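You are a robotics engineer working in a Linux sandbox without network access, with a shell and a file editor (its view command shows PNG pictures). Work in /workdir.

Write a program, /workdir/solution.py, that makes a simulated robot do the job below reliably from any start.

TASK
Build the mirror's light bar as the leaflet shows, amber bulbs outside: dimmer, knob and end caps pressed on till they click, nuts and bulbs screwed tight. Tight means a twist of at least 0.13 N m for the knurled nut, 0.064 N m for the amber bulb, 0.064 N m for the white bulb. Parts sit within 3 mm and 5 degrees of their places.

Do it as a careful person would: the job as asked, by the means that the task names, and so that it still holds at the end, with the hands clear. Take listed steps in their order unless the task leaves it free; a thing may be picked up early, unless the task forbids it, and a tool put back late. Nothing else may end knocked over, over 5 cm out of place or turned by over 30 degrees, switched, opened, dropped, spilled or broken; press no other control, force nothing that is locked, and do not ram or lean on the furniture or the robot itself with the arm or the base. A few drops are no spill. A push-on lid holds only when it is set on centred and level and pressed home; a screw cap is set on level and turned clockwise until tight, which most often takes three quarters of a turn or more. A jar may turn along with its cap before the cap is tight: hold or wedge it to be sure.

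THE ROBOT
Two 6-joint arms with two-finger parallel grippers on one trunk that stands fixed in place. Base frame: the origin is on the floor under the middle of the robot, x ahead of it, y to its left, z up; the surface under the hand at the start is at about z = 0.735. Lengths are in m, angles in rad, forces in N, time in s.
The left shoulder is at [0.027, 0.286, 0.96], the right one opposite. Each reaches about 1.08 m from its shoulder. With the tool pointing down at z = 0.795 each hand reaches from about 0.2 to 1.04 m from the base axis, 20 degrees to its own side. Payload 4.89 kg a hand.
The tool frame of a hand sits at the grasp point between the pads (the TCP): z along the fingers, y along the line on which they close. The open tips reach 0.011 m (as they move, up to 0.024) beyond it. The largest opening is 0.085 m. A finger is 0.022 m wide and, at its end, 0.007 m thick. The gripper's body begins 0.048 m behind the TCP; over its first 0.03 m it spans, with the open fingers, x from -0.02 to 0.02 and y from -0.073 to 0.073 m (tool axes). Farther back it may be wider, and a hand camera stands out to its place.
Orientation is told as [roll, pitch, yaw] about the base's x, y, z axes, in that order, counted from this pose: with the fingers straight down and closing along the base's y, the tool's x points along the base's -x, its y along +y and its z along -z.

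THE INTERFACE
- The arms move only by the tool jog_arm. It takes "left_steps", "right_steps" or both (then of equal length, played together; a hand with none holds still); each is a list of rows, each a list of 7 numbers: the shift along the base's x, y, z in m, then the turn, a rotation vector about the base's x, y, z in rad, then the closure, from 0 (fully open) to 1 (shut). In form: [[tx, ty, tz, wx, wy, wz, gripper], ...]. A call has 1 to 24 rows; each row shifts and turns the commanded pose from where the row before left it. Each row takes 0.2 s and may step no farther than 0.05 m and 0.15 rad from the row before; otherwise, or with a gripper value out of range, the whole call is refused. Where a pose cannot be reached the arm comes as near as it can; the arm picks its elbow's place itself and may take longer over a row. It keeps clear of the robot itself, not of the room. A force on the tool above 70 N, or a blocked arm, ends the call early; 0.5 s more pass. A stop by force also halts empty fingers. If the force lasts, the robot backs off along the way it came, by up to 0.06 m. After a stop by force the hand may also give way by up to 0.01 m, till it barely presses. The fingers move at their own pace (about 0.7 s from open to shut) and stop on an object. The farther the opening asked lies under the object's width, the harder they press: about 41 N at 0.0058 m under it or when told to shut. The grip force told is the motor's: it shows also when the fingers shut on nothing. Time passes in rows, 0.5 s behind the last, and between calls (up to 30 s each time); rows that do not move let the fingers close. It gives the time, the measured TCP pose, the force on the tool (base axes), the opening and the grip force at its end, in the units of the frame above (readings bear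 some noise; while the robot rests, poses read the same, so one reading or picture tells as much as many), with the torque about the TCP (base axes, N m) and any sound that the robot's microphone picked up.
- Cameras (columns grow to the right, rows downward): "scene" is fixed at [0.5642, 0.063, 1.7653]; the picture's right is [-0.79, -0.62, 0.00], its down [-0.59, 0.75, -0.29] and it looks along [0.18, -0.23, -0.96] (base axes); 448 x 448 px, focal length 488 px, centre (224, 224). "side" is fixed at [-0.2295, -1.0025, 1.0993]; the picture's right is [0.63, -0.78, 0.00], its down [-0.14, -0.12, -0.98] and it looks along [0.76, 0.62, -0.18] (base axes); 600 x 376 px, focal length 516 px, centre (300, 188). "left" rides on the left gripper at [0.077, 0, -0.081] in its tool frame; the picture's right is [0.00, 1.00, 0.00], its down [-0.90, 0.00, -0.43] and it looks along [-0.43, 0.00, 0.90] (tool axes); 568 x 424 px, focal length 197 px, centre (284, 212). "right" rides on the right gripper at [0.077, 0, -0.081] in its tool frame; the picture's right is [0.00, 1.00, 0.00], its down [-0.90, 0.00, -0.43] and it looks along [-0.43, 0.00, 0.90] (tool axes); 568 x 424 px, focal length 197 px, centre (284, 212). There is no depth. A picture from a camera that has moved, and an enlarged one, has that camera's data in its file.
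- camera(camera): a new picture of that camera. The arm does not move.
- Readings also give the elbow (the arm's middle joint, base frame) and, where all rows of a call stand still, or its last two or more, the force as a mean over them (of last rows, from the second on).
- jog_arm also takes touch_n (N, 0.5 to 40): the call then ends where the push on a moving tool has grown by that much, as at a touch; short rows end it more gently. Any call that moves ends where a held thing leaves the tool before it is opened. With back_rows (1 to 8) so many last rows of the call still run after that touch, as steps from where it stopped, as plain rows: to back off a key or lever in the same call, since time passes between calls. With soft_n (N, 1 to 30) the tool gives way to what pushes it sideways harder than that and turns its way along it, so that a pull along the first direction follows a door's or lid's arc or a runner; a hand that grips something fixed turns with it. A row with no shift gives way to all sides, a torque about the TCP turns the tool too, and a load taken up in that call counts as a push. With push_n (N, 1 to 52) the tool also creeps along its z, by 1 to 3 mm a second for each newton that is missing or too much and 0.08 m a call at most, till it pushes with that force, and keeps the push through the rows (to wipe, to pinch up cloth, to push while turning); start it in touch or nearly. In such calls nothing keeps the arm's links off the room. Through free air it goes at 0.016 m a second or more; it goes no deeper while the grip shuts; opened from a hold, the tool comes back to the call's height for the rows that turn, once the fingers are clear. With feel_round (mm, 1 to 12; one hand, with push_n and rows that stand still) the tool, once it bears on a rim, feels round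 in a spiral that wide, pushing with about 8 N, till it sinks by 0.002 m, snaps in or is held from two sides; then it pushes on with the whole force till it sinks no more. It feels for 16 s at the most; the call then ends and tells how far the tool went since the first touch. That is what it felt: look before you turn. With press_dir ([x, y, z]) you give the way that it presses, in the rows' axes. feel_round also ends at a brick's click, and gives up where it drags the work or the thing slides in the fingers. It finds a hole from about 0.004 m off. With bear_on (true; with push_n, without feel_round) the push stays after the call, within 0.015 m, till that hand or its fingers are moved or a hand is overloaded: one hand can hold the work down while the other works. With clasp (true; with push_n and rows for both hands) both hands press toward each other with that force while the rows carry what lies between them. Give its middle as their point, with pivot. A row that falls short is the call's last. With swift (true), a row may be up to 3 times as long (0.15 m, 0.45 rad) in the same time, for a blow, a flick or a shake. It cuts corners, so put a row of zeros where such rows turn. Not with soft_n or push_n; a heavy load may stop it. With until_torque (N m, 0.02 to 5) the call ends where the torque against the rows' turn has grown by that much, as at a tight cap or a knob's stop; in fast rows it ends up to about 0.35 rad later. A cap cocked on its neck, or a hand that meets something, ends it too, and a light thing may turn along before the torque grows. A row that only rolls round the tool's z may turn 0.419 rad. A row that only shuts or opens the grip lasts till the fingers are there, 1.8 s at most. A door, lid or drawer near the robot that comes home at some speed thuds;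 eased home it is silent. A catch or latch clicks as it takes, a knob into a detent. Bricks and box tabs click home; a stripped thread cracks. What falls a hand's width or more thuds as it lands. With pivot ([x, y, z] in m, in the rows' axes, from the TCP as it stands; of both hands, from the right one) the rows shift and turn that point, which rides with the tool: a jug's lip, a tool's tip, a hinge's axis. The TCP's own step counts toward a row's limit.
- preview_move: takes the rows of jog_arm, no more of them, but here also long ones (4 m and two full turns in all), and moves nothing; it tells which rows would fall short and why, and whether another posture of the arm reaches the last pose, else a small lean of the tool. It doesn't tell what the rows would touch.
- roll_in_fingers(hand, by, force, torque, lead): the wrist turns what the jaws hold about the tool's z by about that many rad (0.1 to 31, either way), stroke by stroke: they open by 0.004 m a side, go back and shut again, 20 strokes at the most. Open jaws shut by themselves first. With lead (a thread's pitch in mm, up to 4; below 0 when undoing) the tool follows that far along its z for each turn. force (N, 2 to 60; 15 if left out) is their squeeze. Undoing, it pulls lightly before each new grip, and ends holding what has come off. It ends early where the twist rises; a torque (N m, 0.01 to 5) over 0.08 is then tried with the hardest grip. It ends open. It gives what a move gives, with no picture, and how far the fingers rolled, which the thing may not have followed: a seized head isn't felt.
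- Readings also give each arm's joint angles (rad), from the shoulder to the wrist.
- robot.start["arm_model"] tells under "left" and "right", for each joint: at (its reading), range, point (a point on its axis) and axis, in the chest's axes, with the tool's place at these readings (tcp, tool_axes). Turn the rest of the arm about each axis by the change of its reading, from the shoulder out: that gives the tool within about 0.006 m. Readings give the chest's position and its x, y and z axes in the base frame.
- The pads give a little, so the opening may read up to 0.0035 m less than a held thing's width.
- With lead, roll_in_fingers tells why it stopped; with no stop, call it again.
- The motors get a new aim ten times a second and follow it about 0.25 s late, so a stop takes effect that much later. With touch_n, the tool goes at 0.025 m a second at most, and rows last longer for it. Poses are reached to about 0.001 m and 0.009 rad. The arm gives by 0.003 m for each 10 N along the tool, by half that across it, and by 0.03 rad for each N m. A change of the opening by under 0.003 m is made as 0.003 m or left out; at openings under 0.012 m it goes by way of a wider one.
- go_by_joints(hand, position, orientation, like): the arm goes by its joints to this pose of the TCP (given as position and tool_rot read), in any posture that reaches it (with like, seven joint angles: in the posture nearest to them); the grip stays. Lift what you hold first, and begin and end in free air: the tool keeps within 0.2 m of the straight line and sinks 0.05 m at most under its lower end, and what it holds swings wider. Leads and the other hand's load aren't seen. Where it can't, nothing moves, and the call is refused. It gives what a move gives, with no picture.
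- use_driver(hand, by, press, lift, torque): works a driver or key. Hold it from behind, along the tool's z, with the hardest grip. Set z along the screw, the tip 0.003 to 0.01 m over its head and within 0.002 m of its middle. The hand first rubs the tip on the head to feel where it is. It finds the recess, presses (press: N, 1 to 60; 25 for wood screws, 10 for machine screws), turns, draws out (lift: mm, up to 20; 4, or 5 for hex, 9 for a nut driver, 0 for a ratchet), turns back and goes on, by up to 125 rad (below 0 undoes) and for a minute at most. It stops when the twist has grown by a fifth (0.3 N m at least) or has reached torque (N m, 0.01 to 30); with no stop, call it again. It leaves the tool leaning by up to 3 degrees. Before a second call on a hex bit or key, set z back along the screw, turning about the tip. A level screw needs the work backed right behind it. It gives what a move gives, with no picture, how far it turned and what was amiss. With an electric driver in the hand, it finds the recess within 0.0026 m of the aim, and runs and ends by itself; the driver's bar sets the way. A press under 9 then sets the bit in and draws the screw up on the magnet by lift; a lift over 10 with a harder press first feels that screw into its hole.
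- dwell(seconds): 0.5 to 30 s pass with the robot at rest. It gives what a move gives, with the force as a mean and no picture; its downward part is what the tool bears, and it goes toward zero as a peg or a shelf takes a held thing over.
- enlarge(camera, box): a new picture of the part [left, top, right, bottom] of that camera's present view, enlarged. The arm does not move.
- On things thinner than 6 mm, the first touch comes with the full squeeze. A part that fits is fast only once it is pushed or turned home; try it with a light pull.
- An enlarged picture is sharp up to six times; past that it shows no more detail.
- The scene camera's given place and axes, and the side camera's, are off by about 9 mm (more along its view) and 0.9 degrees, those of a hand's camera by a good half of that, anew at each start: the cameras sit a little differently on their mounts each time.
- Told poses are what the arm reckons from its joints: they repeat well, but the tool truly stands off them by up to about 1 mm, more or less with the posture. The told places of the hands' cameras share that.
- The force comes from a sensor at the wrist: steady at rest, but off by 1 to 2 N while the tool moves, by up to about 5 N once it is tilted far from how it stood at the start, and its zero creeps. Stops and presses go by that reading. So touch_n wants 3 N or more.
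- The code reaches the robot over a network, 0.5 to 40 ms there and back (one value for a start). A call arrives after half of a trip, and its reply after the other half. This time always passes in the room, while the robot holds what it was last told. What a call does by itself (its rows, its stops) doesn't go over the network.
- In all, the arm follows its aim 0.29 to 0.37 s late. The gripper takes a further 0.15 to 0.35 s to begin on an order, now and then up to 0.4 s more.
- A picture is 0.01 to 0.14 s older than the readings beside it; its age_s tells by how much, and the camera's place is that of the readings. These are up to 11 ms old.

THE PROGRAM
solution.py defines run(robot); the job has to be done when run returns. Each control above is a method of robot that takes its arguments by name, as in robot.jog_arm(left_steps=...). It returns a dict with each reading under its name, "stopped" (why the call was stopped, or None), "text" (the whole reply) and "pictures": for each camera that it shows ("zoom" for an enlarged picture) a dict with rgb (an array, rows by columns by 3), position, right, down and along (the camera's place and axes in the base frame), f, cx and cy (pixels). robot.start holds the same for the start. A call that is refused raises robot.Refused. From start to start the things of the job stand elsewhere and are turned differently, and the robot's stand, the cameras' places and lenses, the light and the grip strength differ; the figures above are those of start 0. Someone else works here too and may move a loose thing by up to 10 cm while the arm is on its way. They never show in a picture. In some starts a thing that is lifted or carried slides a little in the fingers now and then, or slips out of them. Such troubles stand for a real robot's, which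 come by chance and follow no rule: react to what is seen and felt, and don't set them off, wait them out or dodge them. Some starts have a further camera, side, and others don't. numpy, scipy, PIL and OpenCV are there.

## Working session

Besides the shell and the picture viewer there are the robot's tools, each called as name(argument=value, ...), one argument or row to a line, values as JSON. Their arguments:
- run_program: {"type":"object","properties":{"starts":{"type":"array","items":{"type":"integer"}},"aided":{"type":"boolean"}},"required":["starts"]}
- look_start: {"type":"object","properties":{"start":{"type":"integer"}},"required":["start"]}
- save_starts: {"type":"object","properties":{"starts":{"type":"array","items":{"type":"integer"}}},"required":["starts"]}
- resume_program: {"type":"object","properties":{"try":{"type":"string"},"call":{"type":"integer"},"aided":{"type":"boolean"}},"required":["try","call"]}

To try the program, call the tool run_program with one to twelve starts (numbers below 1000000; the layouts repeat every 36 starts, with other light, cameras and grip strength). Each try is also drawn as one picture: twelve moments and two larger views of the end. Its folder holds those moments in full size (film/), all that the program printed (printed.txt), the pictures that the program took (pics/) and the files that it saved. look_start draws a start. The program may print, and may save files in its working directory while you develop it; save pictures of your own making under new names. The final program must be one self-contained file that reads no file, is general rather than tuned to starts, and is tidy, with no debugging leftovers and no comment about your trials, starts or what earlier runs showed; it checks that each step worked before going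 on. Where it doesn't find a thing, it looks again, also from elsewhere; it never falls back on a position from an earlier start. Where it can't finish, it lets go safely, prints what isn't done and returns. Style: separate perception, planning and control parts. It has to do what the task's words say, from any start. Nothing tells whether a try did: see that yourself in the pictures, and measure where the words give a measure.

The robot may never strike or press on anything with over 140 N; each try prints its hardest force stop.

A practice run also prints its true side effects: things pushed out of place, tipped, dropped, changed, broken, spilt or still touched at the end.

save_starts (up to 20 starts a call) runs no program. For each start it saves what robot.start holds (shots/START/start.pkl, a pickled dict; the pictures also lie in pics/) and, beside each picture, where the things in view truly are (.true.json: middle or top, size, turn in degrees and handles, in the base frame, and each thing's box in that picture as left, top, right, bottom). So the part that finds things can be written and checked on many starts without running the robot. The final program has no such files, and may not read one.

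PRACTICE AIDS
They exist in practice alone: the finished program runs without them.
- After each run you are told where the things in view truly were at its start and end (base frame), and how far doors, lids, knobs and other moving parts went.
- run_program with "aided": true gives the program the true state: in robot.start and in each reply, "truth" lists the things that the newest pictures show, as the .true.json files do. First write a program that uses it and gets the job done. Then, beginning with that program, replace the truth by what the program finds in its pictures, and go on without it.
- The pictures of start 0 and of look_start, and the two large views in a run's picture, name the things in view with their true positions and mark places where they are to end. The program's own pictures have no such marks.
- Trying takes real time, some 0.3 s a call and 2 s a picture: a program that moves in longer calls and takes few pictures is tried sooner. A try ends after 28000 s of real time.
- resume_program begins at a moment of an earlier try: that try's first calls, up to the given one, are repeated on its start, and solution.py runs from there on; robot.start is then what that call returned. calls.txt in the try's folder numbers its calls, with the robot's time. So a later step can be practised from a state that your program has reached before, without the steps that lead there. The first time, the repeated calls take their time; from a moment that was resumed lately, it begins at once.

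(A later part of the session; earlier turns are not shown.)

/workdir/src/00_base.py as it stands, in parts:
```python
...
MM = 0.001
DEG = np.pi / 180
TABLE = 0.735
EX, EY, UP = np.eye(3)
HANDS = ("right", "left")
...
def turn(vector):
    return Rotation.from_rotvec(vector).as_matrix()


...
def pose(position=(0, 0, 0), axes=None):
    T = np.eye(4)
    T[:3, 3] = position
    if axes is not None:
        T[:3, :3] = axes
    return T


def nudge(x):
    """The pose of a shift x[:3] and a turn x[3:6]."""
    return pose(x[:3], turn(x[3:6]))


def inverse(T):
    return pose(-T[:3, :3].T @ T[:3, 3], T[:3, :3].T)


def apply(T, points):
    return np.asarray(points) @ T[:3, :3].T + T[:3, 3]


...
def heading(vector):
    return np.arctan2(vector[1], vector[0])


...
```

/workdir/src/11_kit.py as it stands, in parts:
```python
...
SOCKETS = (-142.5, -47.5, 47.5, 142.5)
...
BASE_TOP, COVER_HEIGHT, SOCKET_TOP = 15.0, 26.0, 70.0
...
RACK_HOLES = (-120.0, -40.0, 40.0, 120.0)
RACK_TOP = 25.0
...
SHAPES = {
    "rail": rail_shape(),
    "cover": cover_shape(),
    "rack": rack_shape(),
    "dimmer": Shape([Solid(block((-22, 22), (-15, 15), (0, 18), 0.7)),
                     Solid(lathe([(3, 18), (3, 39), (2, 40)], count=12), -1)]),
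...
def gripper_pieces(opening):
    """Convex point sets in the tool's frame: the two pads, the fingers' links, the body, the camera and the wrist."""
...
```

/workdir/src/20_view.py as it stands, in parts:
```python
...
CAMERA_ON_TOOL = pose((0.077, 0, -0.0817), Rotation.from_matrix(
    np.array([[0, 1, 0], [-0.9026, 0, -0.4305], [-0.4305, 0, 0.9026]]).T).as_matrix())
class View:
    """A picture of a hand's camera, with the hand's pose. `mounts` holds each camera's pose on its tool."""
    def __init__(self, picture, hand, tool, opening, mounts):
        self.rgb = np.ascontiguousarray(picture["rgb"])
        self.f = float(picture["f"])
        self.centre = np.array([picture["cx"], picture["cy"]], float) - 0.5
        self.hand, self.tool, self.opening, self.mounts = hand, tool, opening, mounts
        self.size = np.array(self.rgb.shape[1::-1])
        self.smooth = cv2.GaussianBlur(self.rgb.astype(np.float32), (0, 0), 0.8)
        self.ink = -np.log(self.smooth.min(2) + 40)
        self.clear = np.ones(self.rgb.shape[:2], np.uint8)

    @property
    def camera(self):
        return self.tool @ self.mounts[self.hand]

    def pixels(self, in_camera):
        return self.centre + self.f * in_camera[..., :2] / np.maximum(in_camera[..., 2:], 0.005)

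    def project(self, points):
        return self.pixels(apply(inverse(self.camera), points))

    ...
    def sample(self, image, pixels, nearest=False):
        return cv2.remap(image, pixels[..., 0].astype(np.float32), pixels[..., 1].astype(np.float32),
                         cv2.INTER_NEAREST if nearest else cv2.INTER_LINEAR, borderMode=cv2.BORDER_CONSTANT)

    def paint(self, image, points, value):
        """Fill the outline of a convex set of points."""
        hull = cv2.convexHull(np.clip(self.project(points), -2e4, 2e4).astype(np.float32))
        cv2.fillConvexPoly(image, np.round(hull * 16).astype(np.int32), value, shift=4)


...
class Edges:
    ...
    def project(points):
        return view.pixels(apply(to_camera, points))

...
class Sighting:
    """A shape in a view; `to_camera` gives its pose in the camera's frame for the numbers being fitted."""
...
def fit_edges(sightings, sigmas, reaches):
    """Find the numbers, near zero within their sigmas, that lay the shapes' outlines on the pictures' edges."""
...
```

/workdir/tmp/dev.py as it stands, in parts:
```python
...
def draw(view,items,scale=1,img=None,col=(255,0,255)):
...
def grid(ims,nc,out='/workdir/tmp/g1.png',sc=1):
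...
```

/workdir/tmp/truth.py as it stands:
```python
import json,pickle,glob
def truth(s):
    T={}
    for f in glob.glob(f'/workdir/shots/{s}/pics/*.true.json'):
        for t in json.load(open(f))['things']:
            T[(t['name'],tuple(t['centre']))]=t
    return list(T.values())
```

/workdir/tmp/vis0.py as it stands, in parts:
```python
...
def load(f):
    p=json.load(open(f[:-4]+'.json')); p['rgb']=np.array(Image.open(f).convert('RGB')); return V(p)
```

View /workdir/tmp/g1.png

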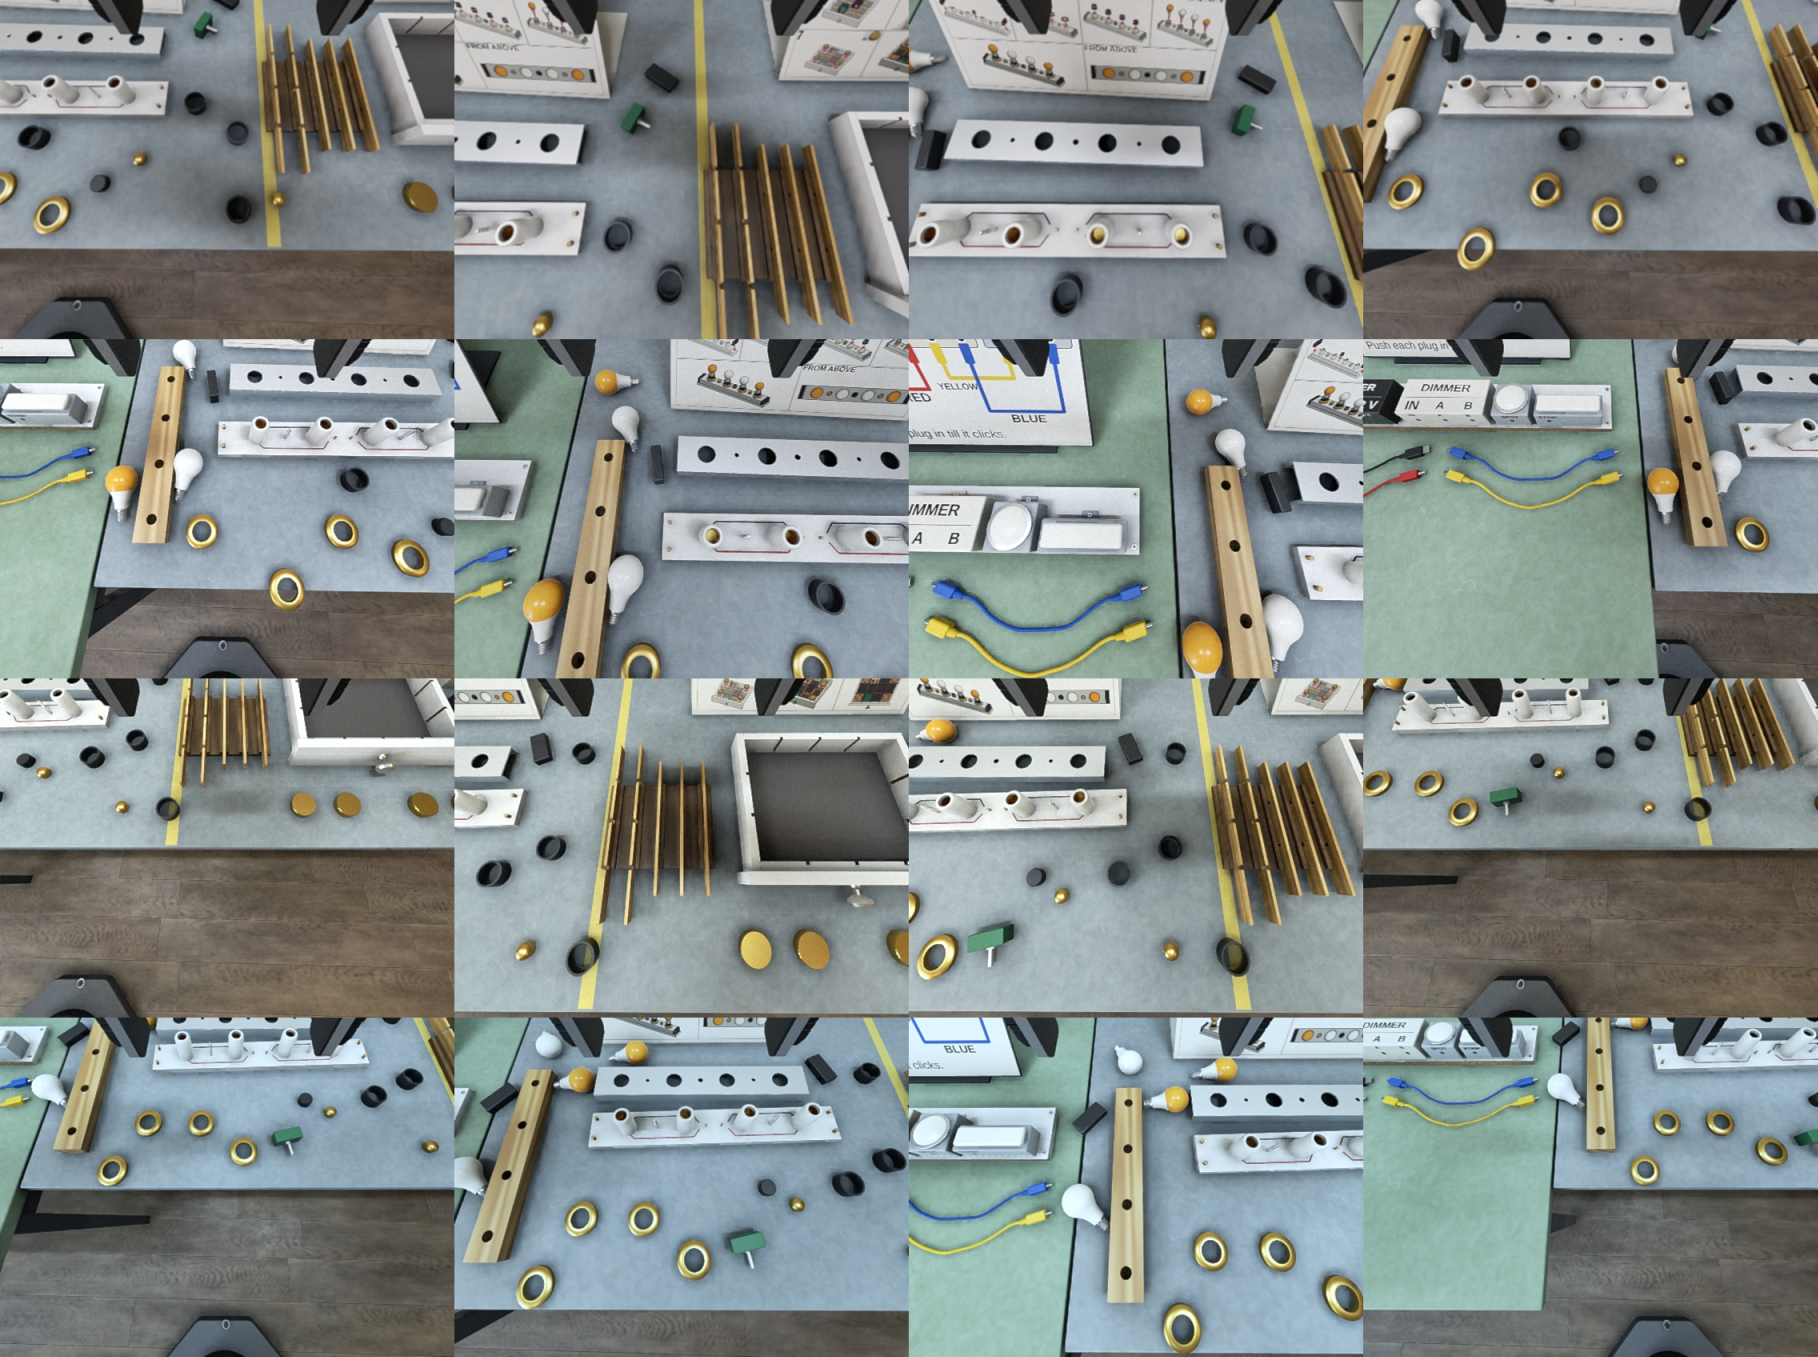

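```bash
cd /workdir; cat > src/22_find.py <<'E'


class Grid:
    """A patch of the bench in square cells, rows along x and columns along y."""

    def __init__(self, low, high, cell=0.002):
        self.low, self.cell = np.array(low[:2], float), cell
        xs, ys = (np.arange(a, b, cell) for a, b in zip(low[:2], high[:2]))
        self.xy = np.stack(np.meshgrid(xs, ys, indexing="ij"), -1)
        self.shape = self.xy.shape[:2]

    def index(self, points):
        cells = np.round((np.asarray(points)[..., :2] - self.low) / self.cell).astype(int)
        return tuple(np.clip(cells[..., k], 0, self.shape[k] - 1) for k in (0, 1))

    def pixels(self, view, z):
        return view.project(np.dstack([self.xy, np.full(self.shape, z)]))

    def footprint(self, points):
        mask = np.zeros(self.shape, np.uint8)
        hull = cv2.convexHull(((points[:, 1::-1] - self.low[::-1]) / self.cell).astype(np.float32))
        cv2.fillConvexPoly(mask, np.round(hull * 16).astype(np.int32), 1, shift=4)
        return mask > 0

    def kernel(self, test, reach):
        """An averaging filter over the cells, at (x, y) in mm from its middle, that pass the test."""
        span = np.arange(-int(reach * MM / self.cell) - 1, int(reach * MM / self.cell) + 2) * self.cell / MM
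        mask = test(*np.meshgrid(span, span, indexing="ij")).astype(np.float32)
        return mask / mask.sum()

    def annulus(self, inner, outer):
        return self.kernel(lambda x, y: (np.hypot(x, y) >= inner) & (np.hypot(x, y) <= outer), outer)

    def peaks(self, score, least, apart, count):
        """Cells where a score has its highest local tops."""
        size = 2 * int(apart / self.cell) + 1
        cells = np.argwhere((score >= cv2.dilate(score, np.ones((size, size)))) & (score > least))
        return [tuple(c) for c in sorted(cells, key=lambda c: -score[tuple(c)])[:count]]


BENCH = Grid((0.36, -0.9), (1.26, 0.6))


def correlate(image, kernel):
    return cv2.filter2D(image, -1, kernel[:, :], borderType=cv2.BORDER_REPLICATE)


def flat(xy, yaw=0.0, height=0.0):
    return pose((xy[0], xy[1], TABLE + height), turn(UP * yaw))


# For the long parts: the places and the height of their holes, and the radii of a hole's core and of its rim.
HOLE_ROWS = {"rail": (SOCKETS, SOCKET_TOP - 1, 5, (9.5, 12)),
             "cover": (SOCKETS, COVER_HEIGHT - 1, 11, (17, 23)),
             "rack": (RACK_HOLES, RACK_TOP, 5, (10, 16))}


def hole_rows(view, kind):
    """Guesses (contrast, pose) at a long part, from a row of four dark holes in one picture."""
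    places, height, core, rim = HOLE_ROWS[kind]
    pixels = BENCH.pixels(view, TABLE + height * MM)
    ink, seen = view.sample(view.ink, pixels), view.sample(view.clear, pixels, nearest=True)
    ring = correlate(ink, BENCH.annulus(*rim))
    uneven = np.sqrt(np.maximum(correlate(ink * ink, BENCH.annulus(*rim)) - ring ** 2, 0))
    score = correlate(ink, BENCH.annulus(0, core)) - ring - 0.7 * uneven
    score[cv2.erode(seen, np.ones((11, 11))) == 0] = 0
    spots = BENCH.peaks(score, 0.15, 0.012, 40)
    loose = cv2.dilate(score, np.ones((3, 3)))
    guesses = []
    for a, b in itertools.combinations([BENCH.xy[spot] for spot in spots], 2):
        if abs(np.linalg.norm(b - a) / ((places[-1] - places[0]) * MM) - 1) < 0.06:
            contrasts = loose[BENCH.index(a + np.linspace(0, 1, 4)[:, None] * (b - a))]
            if contrasts.min() > 0.15:
                guesses.append((contrasts.min() + contrasts.mean(), flat((a + b) / 2, heading((b - a) * np.sign((b - a)[1])))))
    return guesses


def fit_on_bench(views, shape, guess, reaches, sigmas=(0.01, 0.01, 0.0003, 1e-5, 1e-5, 0.1), blockers=()):
    """Refine a pose, in turns about the base's axes. Gives the pose and the fit."""
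    def placed(x):
        return pose(guess[:3, 3] + x[:3], turn(x[3:]) @ guess[:3, :3])

    fit = fit_edges([Sighting(v, shape, lambda x, back=inverse(v.camera): back @ placed(x), blockers) for v in views],
                    sigmas, np.array(reaches) * MM)
    return placed(fit.x), fit


def find_long_part(views, kind):
    """The pose of the rail, the cover or the rack, or None."""
    guesses = sorted(((*g, view) for view in views for g in hole_rows(view, kind)), key=lambda g: -g[0])
    for _, guess, view in guesses[:6]:
        place, fit = fit_on_bench([view], SHAPES[kind], guess, (6, 3, 2, 1.5), (0.01, 0.01, 0.005, 0.01, 0.01, 0.05))
        if fit.support > 0.55:
            return flat(place[:2, 3], heading(place[:, 0]))
    return None


def calibrate_mount(views, things):
    """Fit a camera's pose on its tool, together with the poses of (shape, pose) pairs that lie on the bench."""
    mount = views[0].mounts[views[0].hand]

    def placed(x, k):
        dx, dy, yaw = x[7 + 3 * k:10 + 3 * k]
        return pose(things[k][1][:3, 3] + (dx, dy, x[6]), turn(UP * yaw) @ things[k][1][:3, :3])

    sightings = [Sighting(view, shape, lambda x, v=view, k=k: inverse(v.tool @ mount @ nudge(x)) @ placed(x, k))
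                 for view in views for k, (shape, _) in enumerate(things)]
    fit = fit_edges(sightings, [0.005] * 3 + [0.01] * 3 + [0.0002] + [0.01, 0.01, 0.02] * len(things),
                    np.array([14, 11, 8, 5, 3, 2, 1.5, 1.2]) * MM)
    return mount @ nudge(fit.x), [placed(fit.x, k) for k in range(len(things))], fit
E
python3 - <<'E'
import re
p='/workdir/src/20_view.py'; s=open(p).read()
s=s.replace("""        self.clear = np.ones(self.rgb.shape[:2], np.uint8)
""","""        self.clear = self.beside_gripper()
""")
s=s.replace('''    @property
    def camera(self):''','''    def beside_gripper(self):
        """A mask of the pixels that the gripper surely leaves free."""
        mount = self.mounts[self.hand]
        margin = 0.008 if mount is CAMERA_ON_TOOL else 0.0012
        hidden = np.zeros(self.rgb.shape[:2], np.uint8)
        for points in gripper_pieces(self.opening)[:7]:
            grown = (points[:, None] + margin * np.vstack([np.eye(3), -np.eye(3)])).reshape(-1, 3)
            self.paint(hidden, apply(self.tool, grown), 1)
        return 1 - hidden

    @property
    def camera(self):''')
open(p,'w').write(s)
E
cat >> tmp/dev.py <<'E'
sys.path.insert(0,'/workdir/tmp')
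from truth import truth
import time
E
cat > tmp/s2.py <<'E'
exec(open('/workdir/tmp/dev.py').read())
out={}
ims=[]
for s in (1,4,6,8,9,16):
    D=pickle.load(open(f'runs/009_start{s}/D.pkl','rb'))
    M={h:CAMERA_ON_TOOL for h in HANDS}
    Vs=[(t,View(p,h,T,0.0852,M)) for t,h,T,p in D]
    tr={t['name']:t for t in truth(s)}
    print(s,tr['lamp rail']['centre'],tr['lamp rail']['yaw'],tr['steel cover']['centre'],tr['steel cover']['yaw'])
    for h in HANDS:
        t0=time.time()
        sv=[v for t,v in Vs if v.hand==h]
        P=[find_long_part(sv,k) for k in('rail','cover')]
        th=[(SHAPES[k],p) for k,p in zip(('rail','cover'),P) if p is not None]
        m,pl,fit=calibrate_mount([v for t,v in Vs if v.hand==h and t=='cal'],th)
        print(' ',h,[None if p is None else p[:2,3] for p in P],fit.x[:7]*1000,round(fit.support,2),fit.count,[(p[:2,3],round(heading(p[:,0])/DEG,2)) for p in pl],round(time.time()-t0,1))
        M[h]=m
        v=[v for t,v in Vs if v.hand==h and t=='cal'][0]; im=draw(v,list(zip([t[0] for t in th],pl))); im[v.beside_gripper()==0]//=2; im[v.beside_gripper()==0,2]+=100; ims.append(im)
    out[s]=M
pickle.dump(out,open('tmp/mounts.pkl','wb')); grid(ims[:6],3)
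E
python3 tmp/s2.py
```

```text
1 [0.805, -0.16, 0.77] -90.0 [0.9, -0.252, 0.748] 88.0
  right [array([ 0.8086, -0.1574]), array([ 0.9035, -0.2501])] [-5.1361  1.4562 -4.4502  7.3929  7.0041 -0.6327  0.0261] 0.95 2818 [(array([ 0.8049, -0.1601]), np.float64(89.96)), (array([ 0.9004, -0.2522]), np.float64(88.27))] 1.6
  left [array([ 0.8071, -0.1559]), array([ 0.9027, -0.2461])] [-3.9435  1.4238 -5.0725  1.7741  1.1113 -2.8246  0.0592] 0.94 1675 [(array([ 0.8063, -0.1595]), np.float64(90.29)), (array([ 0.9034, -0.2511]), np.float64(89.03))] 1.5
4 [0.705, -0.21, 0.77] -90.0 [0.819, -0.21, 0.748] -91.0
  right [array([ 0.7051, -0.2104]), array([ 0.8199, -0.2088])] [ 1.2665 -0.8934  3.3008  0.8332 -1.6635 -5.5221  0.071 ] 0.93 2723 [(array([ 0.7052, -0.2103]), np.float64(89.95)), (array([ 0.8191, -0.2102]), np.float64(88.53))] 1.7
  left [array([ 0.7017, -0.211 ]), array([ 0.8149, -0.2125])] [-2.2469  0.6028  1.8941  0.0635 11.0761 -8.8719  0.0785] 0.94 1677 [(array([ 0.705, -0.21 ]), np.float64(89.99)), (array([ 0.8187, -0.21  ]), np.float64(88.4))] 1.5
6 [0.718, -0.116, 0.77] -88.0 [0.841, -0.114, 0.748] -83.0
  right [array([ 0.7277, -0.1227]), array([ 0.8504, -0.1212])] [ -0.0117  -1.8272  -7.9916  -7.2501  11.1901 -27.8925   0.0655] 0.6 1672 [(array([ 0.7229, -0.119 ]), np.float64(93.76)), (array([ 0.8504, -0.1101]), np.float64(97.19))] 1.6
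  left [array([ 0.7108, -0.1174]), array([ 0.835 , -0.1154])] [ 1.9007  2.293   5.3991 -4.4424 -0.2671 -8.3143  0.1065] 0.97 1750 [(array([ 0.7187, -0.1166]), np.float64(92.39)), (array([ 0.8413, -0.1139]), np.float64(96.71))] 1.5
8 [0.805, -0.21, 0.77] -90.0 [0.918, -0.201, 0.748] -88.0
  right [array([ 0.8026, -0.2104]), array([ 0.9156, -0.2014])] [ 1.2558  1.1996  1.5846 -2.224  -0.773   8.4308 -0.0972] 0.94 2798 [(array([ 0.8054, -0.2099]), np.float64(89.37)), (array([ 0.9184, -0.2026]), np.float64(90.91))] 1.6
  left [array([ 0.8131, -0.2128]), array([ 0.9255, -0.2009])] [ 2.6293 -6.0735 -7.1029 -5.2391 -1.7129  0.3757  0.0451] 0.95 1522 [(array([ 0.8064, -0.2088]), np.float64(90.13)), (array([ 0.9194, -0.1999]), np.float64(91.68))] 1.3
9 [0.837, -0.08, 0.77] -88.0 [0.92, -0.06, 0.748] -90.0
  right [None, array([ 0.9214, -0.1559])] [-3.5122 -1.3048 -6.6864 -2.934   3.0333  1.213  -0.0125] 0.74 272 [(array([ 0.9206, -0.1554]), np.float64(90.03))] 1.1
  left [array([ 0.8383, -0.084 ]), array([ 0.9208, -0.0632])] [ 0.0177 -2.0249 -6.4552 -9.2031 10.5067  1.0757  0.0667] 0.97 1845 [(array([ 0.8378, -0.0795]), np.float64(91.8)), (array([ 0.9209, -0.0594]), np.float64(90.11))] 1.4
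16 [0.855, -0.06, 0.77] -90.0 [1.041, -0.093, 0.748] 91.0
  right [None, None] [0. 0. 0. 0. 0. 0. 0.] 0.0 0 [] 0.8
  left [array([ 0.8569, -0.0584]), None] [ 0.7462  0.8442 -2.5416  2.6585 -4.1235 -6.1847  0.0548] 0.98 1616 [(array([ 0.8559, -0.0597]), np.float64(90.27))] 1.3
```

View /workdir/tmp/g1.png

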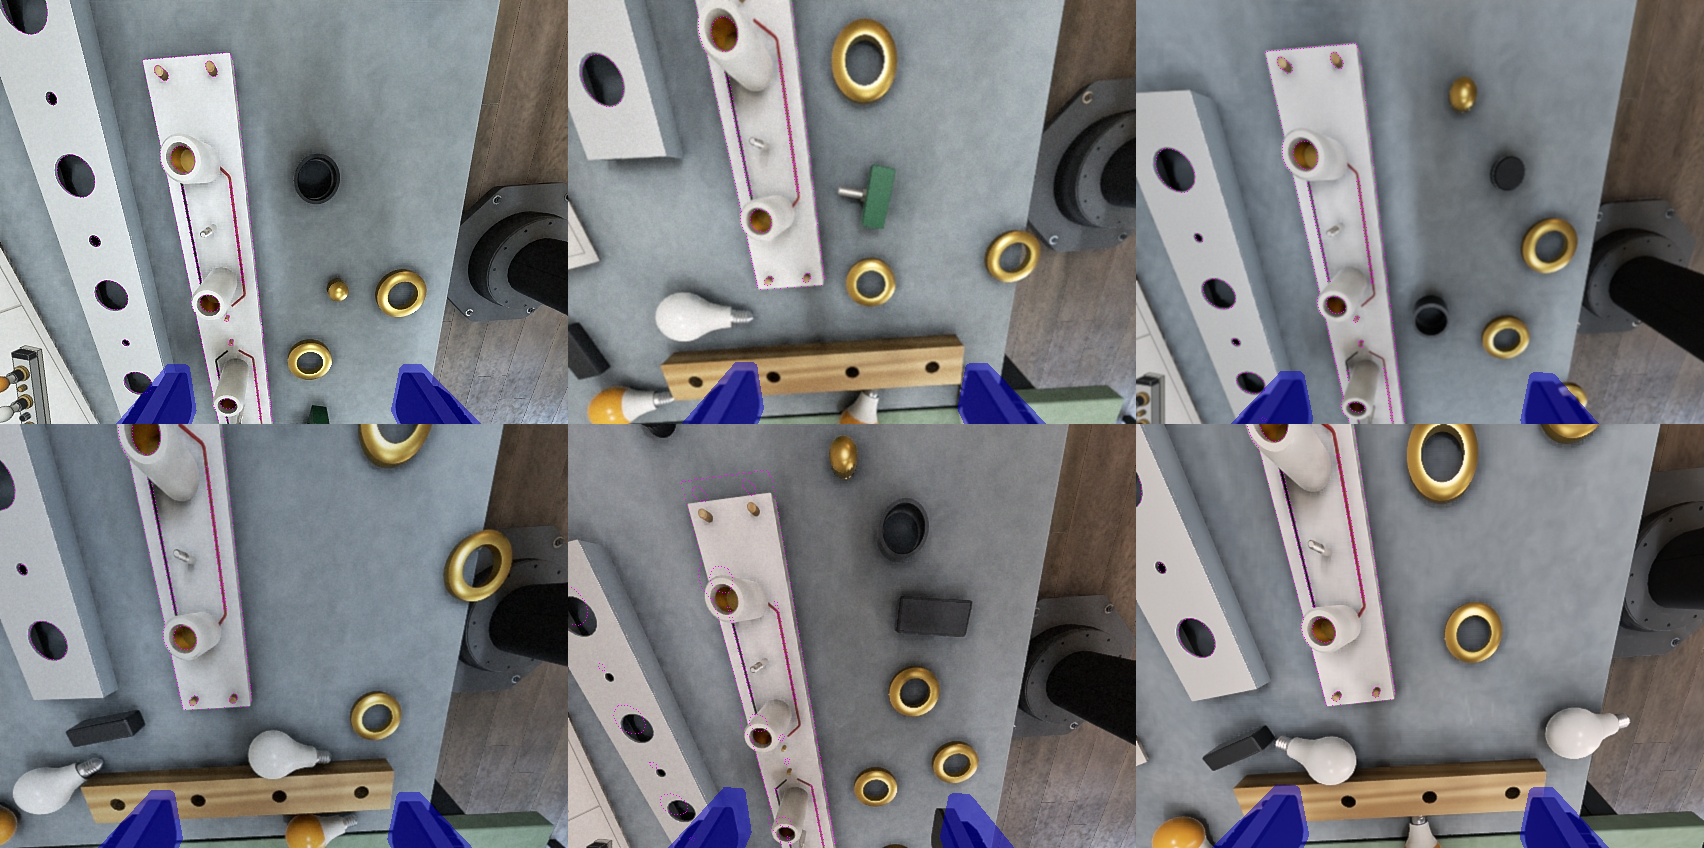

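```bash
cd /workdir && ls -la . src tmp runs | head -120 && cat build.sh && cat src/00_base.py src/10_shapes.py src/11_kit.py
```

```text
.:
total 64
drwxr-xr-x  9 agent agent  4096 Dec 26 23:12 .
drwxr-xr-x 22 root  root   4096 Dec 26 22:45 ..
drwxr-xr-x  2 agent agent  4096 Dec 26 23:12 __pycache__
-rwxr-xr-x  1 agent agent   164 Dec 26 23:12 build.sh
drwxr-xr-x  2 agent agent  4096 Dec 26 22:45 pics
drwxr-xr-x 14 agent agent  4096 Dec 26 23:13 runs
drwxr-xr-x 38 agent agent  4096 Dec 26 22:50 shots
-rw-r--r--  1 agent agent 23999 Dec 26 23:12 solution.py
drwxr-xr-x  2 agent agent  4096 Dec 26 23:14 src
drwxr-xr-x  3 agent agent  4096 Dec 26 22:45 start0
drwxr-xr-x  2 agent agent  4096 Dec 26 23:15 tmp

runs:
total 56
drwxr-xr-x 14 agent agent 4096 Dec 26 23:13 .
drwxr-xr-x  9 agent agent 4096 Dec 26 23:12 ..
drwxr-xr-x  4 agent agent 4096 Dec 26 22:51 003_start0
drwxr-xr-x  4 agent agent 4096 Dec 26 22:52 004_start0
drwxr-xr-x  4 agent agent 4096 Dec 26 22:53 005_start0
drwxr-xr-x  3 agent agent 4096 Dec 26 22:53 006_start1
drwxr-xr-x  4 agent agent 4096 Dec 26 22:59 007_start0
drwxr-xr-x  4 agent agent 4096 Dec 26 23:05 008_start0
drwxr-xr-x  4 agent agent 4096 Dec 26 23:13 009_start1
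drwxr-xr-x  4 agent agent 4096 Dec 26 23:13 009_start16
drwxr-xr-x  4 agent agent 4096 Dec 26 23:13 009_start4
drwxr-xr-x  4 agent agent 4096 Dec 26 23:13 009_start6
drwxr-xr-x  4 agent agent 4096 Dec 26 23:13 009_start8
drwxr-xr-x  4 agent agent 4096 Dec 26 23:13 009_start9

src:
total 52
drwxr-xr-x 2 agent agent 4096 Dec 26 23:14 .
drwxr-xr-x 9 agent agent 4096 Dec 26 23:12 ..
-rw-r--r-- 1 agent agent 1622 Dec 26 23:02 00_base.py
-rw-r--r-- 1 agent agent 4408 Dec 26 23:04 10_shapes.py
-rw-r--r-- 1 agent agent 4302 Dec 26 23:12 11_kit.py
-rw-r--r-- 1 agent agent 7999 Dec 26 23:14 20_view.py
-rw-r--r-- 1 agent agent 5279 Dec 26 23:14 22_find.py
-rw-r--r-- 1 agent agent 4530 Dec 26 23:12 40_arm.py

tmp:
total 20988
drwxr-xr-x 2 agent agent    4096 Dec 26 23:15 .
drwxr-xr-x 9 agent agent    4096 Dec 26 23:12 ..
-rw-r--r-- 1 agent agent     913 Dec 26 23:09 P.pkl
-rw-r--r-- 1 agent agent    2425 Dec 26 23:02 ba.py
-rw-r--r-- 1 agent agent    1567 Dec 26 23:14 dev.py
-rw-r--r-- 1 agent agent    3481 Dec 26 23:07 dims.py
-rw-r--r-- 1 agent agent    3569 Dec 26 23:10 dims2.py
-rw-r--r-- 1 agent agent    1207 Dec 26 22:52 explib.py
-rw-r--r-- 1 agent agent 2118657 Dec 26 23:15 g1.png
-rw-r--r-- 1 agent agent 2219106 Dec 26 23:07 g2.png
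-rw-r--r-- 1 agent agent 2488979 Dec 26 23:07 g3.png
-rw-r--r-- 1 agent agent     885 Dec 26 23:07 geo.py
-rw-r--r-- 1 agent agent     597 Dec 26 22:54 grid.py
-rw-r--r-- 1 agent agent 2531775 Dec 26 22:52 leaf.png
-rw-r--r-- 1 agent agent    1622 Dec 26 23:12 m_collect.py
-rw-r--r-- 1 agent agent 4026487 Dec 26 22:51 m_scene0.png
-rw-r--r-- 1 agent agent 4036753 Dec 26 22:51 m_scene1.png
-rw-r--r-- 1 agent agent 3979686 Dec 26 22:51 m_scene2.png
-rw-r--r-- 1 agent agent     430 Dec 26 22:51 mont.py
-rw-r--r-- 1 agent agent    2113 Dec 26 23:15 mounts.pkl
-rw-r--r-- 1 agent agent     203 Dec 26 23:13 s1.py
-rw-r--r-- 1 agent agent    1146 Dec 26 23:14 s2.py
-rw-r--r-- 1 agent agent     387 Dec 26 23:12 t_ik.py
-rw-r--r-- 1 agent agent     234 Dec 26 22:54 truth.py
-rw-r--r-- 1 agent agent     925 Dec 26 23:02 vis0.py
#!/bin/bash
# usage: build.sh [main file]
cd /workdir; cat src/[0-8]*.py ${1:-src/90_main.py} > solution.py; python3 -m py_compile solution.py && wc -l solution.py
"""Build the mirror's light bar with two arms.

The file has four parts: the kit's geometry, perception, planning and control; the job's steps come last.
Lengths are in metres, angles in radians, poses are 4 x 4 matrices in the robot's base frame.
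"""
import itertools
from dataclasses import dataclass, field

import cv2
import numpy as np
from scipy.spatial import ConvexHull
from scipy.spatial.transform import Rotation

MM = 0.001
DEG = np.pi / 180
TABLE = 0.735
EX, EY, UP = np.eye(3)
HANDS = ("right", "left")


class Setback(Exception):
    """A step did not work, but may be tried again."""


def unit(v):
    v = np.asarray(v, float)
    return v / np.maximum(np.linalg.norm(v, axis=-1, keepdims=True), 1e-12)


def turn(vector):
    return Rotation.from_rotvec(vector).as_matrix()


def turn_vector(matrix):
    return Rotation.from_matrix(matrix[:3, :3]).as_rotvec()


def pose(position=(0, 0, 0), axes=None):
    T = np.eye(4)
    T[:3, 3] = position
    if axes is not None:
        T[:3, :3] = axes
    return T


def nudge(x):
    """The pose of a shift x[:3] and a turn x[3:6]."""
    return pose(x[:3], turn(x[3:6]))


def inverse(T):
    return pose(-T[:3, :3].T @ T[:3, 3], T[:3, :3].T)


def apply(T, points):
    return np.asarray(points) @ T[:3, :3].T + T[:3, 3]


def shifted(T, shift):
    return pose(T[:3, 3] + shift, T[:3, :3])


def heading(vector):
    return np.arctan2(vector[1], vector[0])


def angle_between(a, b):
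    return np.arccos(np.clip(unit(a) @ unit(b), -1, 1))


def gap(A, B):
    """Distance between the origins of two poses."""
    return np.linalg.norm(A[:3, 3] - B[:3, 3])


# ======================================================================================================================
# GEOMETRY: the parts of the kit and the gripper, as convex pieces
# ======================================================================================================================

def circle(radius, z, x=0.0, y=0.0, count=40):
    a = np.linspace(0, 2 * np.pi, count, endpoint=False)
    return np.c_[x + radius * np.cos(a), y + radius * np.sin(a), np.full(count, z)] * MM


def lathe(profile, x=0.0, y=0.0, count=40):
    """Points of a turned piece, from (radius, height) pairs in mm."""
    return np.vstack([circle(r, z, x, y, count) for r, z in profile])


def block(xs, ys, zs, bevel=0.0):
    """Corners of a box with bevelled edges, from its spans in mm."""
    spans = np.array([xs, ys, zs], float)
    middle, half = spans.mean(1), np.abs(spans[:, 1] - spans[:, 0]) / 2
    signs = np.array(list(itertools.product((-1, 1), repeat=3)))
    return np.vstack([middle + signs * (half - bevel * (1 - axis)) for axis in np.eye(3)]) * MM


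def rod(a, b, radius):
    """Points of a round rod between two points in mm."""
    a, b = np.array(a) * MM, np.array(b) * MM
    side = unit(np.cross(b - a, UP))
    ring = circle(radius, 0, count=12) @ np.array([side, np.cross(unit(b - a), side), unit(b - a)])
    return np.vstack([a + ring, b + ring])


def resample(points, pixels, step):
    """Evenly spaced points, and their outward normals in the picture, along a closed convex outline."""
    edges = np.roll(pixels, -1, 0) - pixels
    lengths = np.linalg.norm(edges, axis=1)
    run = np.r_[0, np.cumsum(lengths)]
    at = np.linspace(0, run[-1], int(np.clip(run[-1] / step, 8, 400)), endpoint=False)
    k = np.clip(np.searchsorted(run, at, side="right") - 1, 0, len(points) - 1)
    share = ((at - run[k]) / np.maximum(lengths[k], 1e-9))[:, None]
    normals = unit(edges[k][:, ::-1] * (1, -1))
    normals *= np.sign(np.sum(normals * (pixels[k] - pixels.mean(0)), 1, keepdims=True))
    return points[k] + share * (np.roll(points, -1, 0)[k] - points[k]), normals


class Solid:
    """A convex piece. Its tone tells whether it looks inkier (1) or paler (-1) than what is behind it; 0: neither."""

    def __init__(self, points, tone=1):
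        hull = ConvexHull(points)
        self.points = points[hull.vertices]
        self.planes = np.unique(hull.equations.round(6), axis=0)
        self.tone = tone

    def outline(self, project, step):
        pixels = project(self.points)
        order = cv2.convexHull(pixels.astype(np.float32), returnPoints=False)[:, 0]
        return resample(self.points[order], pixels[order], step)

    def entry(self, eye, points, margin):
        """Where the rays from the eye (0) through the points (1) enter the piece; infinite where they miss it."""
        outside = self.planes[:, :3] @ eye + self.planes[:, 3] - margin
        rate = (points - eye) @ self.planes[:, :3].T
        at = -outside / np.where(np.abs(rate) < 1e-12, 1e-12, rate)
        enter = np.where(rate < 0, at, 0).max(1)
        leave = np.where(rate >= 0, at, np.inf).min(1)
        return np.where(enter < leave, enter, np.inf)


class Bore:
    """What one sees through a row of round openings in a piece, the outermost first."""

    def __init__(self, piece, rims, tone=1):
        self.piece, self.rims, self.tone = piece, rims, tone

    def outline(self, project, step):
        rings = [project(rim) for rim in self.rims]
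        points, normals = [], []
        for i, rim in enumerate(self.rims):
            p, n = resample(rim, rings[i], step)
            pixels, keep = project(p), np.ones(len(p), bool)
            for other in rings[:i] + rings[i + 1:]:
                edges, to = np.roll(other, -1, 0) - other, pixels[:, None] - other
                side = edges[:, 0] * to[..., 1] - edges[:, 1] * to[..., 0]
                keep &= (side > 0).all(1) | (side < 0).all(1)
            points.append(p[keep])
            normals.append(n[keep])
        return np.vstack(points), np.vstack(normals)

    def faces(self, eye):
        rim = self.rims[0]
        return unit(np.cross(rim[1] - rim[0], rim[2] - rim[1])) @ unit(eye - rim.mean(0)) > 0.2


@dataclass
class Shape:
    solids: list
    bores: list = field(default_factory=list)

    @property
    def points(self):
        return np.vstack([solid.points for solid in self.solids])


# The rail's frame: x along it, z up from its underside. The kit's sizes are in mm.
SOCKETS = (-142.5, -47.5, 47.5, 142.5)
STUDS = (-95.0, 95.0)
CAP_PLACES = (-197.5, 197.5)
BASE_TOP, COVER_HEIGHT, SOCKET_TOP = 15.0, 26.0, 70.0
COVER_TOP = BASE_TOP + COVER_HEIGHT
RACK_HOLES = (-120.0, -40.0, 40.0, 120.0)
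RACK_TOP = 25.0
GLOBE, BULB_TIP = 22.0, 60.0
BULB_LEAN = 16.4 * DEG


def rail_shape():
    solids, bores = [Solid(block((-207, 207), (-30, 30), (0, BASE_TOP), 0.5), -1)], []
    for x in SOCKETS:
        solids.append(Solid(lathe([(13.5, BASE_TOP), (13.5, 66), (11.5, SOCKET_TOP)], x, count=28), -1))
        bores.append(Bore(solids[-1], [circle(8.25, SOCKET_TOP, x), circle(7.3, 65, x)]))
    solids += [Solid(lathe([(2.5, BASE_TOP), (2.5, 52)], x, count=8), 0) for x in STUDS]
    solids += [Solid(lathe([(1.75, BASE_TOP), (1.75, 21.8), (0.8, 23)], x, count=12)) for x in (-13, 13)]
    solids += [Solid(lathe([(3, BASE_TOP), (3, 24.7), (1.8, 26)], x, y, 12)) for x in CAP_PLACES for y in (-17, 17)]
    solids += [Solid(rod((side * 45, y, BASE_TOP + 1), (side * 128, y, BASE_TOP + 1), 1))
               for side in (-1, 1) for y in (-19, 19)]
    return Shape(solids, bores)


def cover_shape():
    body = Solid(block((-188, 188), (-29, 29), (0, COVER_HEIGHT), 0.3), 0)
    holes = [(x, 14.4) for x in SOCKETS] + [(x, 3.6) for x in STUDS] + [(0, 4.3)]
    return Shape([body], [Bore(body, [circle(r, COVER_HEIGHT, x), circle(r, COVER_HEIGHT - 3, x)]) for x, r in holes])


def rack_shape():
    body = Solid(block((-150, 150), (-22.5, 22.5), (0, RACK_TOP), 0.3))
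    return Shape([body], [Bore(body, [circle(7.6, RACK_TOP, x)]) for x in RACK_HOLES])


def ring_shape(profile, bore):
    body = Solid(lathe(profile))
    return Shape([body], [Bore(body, [circle(r, z) for r, z in bore], -1)])


def bulb_shape(tone):
    """The origin is the globe's middle; the screw base points along -z."""
    globe = [(GLOBE * np.cos(a), GLOBE * np.sin(a)) for a in np.linspace(-35, 89, 12) * DEG]
    neck = [(18, -12.7), (14, -20.5), (11.2, -29), (10, -39)]
    return Shape([Solid(lathe(globe, count=28), tone)]
                 + [Solid(lathe(neck[i:i + 2], count=20), -1) for i in range(3)]
                 + [Solid(lathe([(7, -39), (7, 5 - BULB_TIP), (2.5, -BULB_TIP)], count=16), 0)])


SHAPES = {
    "rail": rail_shape(),
    "cover": cover_shape(),
    "rack": rack_shape(),
    "dimmer": Shape([Solid(block((-22, 22), (-15, 15), (0, 18), 0.7)),
                     Solid(lathe([(3, 18), (3, 39), (2, 40)], count=12), -1)]),
    "nut": Shape([Solid(lathe([(9.4, 0), (9.4, 12), (8, 14.5), (5, 16.2), (0.5, 16.8)]))]),
    "knob": Shape([Solid(lathe([(12, 0), (12, 14.5), (10.5, 16)]))]),
    "cap": Shape([Solid(block((-29, 29), (-8.5, 8.5), (0, 28), 1.5))]),
    "rosette": ring_shape([(23, 0), (23, 6.8), (20, 9.3), (14.6, 10)], [(14.6, 10), (14.6, 0)]),
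    "sleeve": Shape([Solid(lathe([(17.5, 0), (17.5, 22)]))]),
    "amber bulb": bulb_shape(1),
    "white bulb": bulb_shape(-1),
}

FULL_OPENING = 0.085


def finger_reach(opening):
    """How far the finger tips stand beyond the TCP."""
    return np.sqrt(0.0575 ** 2 - (0.037 - (FULL_OPENING - opening) / 2) ** 2) - 0.033


def gripper_pieces(opening):
    """Convex point sets in the tool's frame: the two pads, the fingers' links, the body, the camera and the wrist."""
    w, tip = opening / 2 / MM, finger_reach(opening) / MM

    def prism(outline, half, side=1):
        return np.array([(x, side * y, z) for y, z in outline for x in (-half, half)]) * MM

    knuckle = (57 + 0.24 * w, -66 - 0.5 * w)
    pad = [(w, tip), (w + 7, tip), (w + 12, tip - 37.5), (w, tip - 37.5)]
    link = [(w + 3, tip - 37.5), (w + 12, tip - 36), (w + 31, tip - 47), (knuckle[0] + 5, knuckle[1] - 5), (20, -90)]
    lever = [(w + 2, tip - 44), (w + 13, tip - 44), (20, -82), (7, -74)]
    return ([prism(pad, 11, side) for side in (-1, 1)]
            + [prism(link, 14, side) for side in (-1, 1)] + [prism(lever, 19.5, side) for side in (-1, 1)]
            + [block((-20, 20), (-22, 22), (-95, -62)),
               block((-57, -20), (-18, 18), (-112, -73)),
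               block((30, 104), (-8, 8), (-130, -100)),
               block((63, 105), (-17, 17), (-122, -82)),
               lathe([(30, -72), (39, -90), (40, -190)], count=16)])
```

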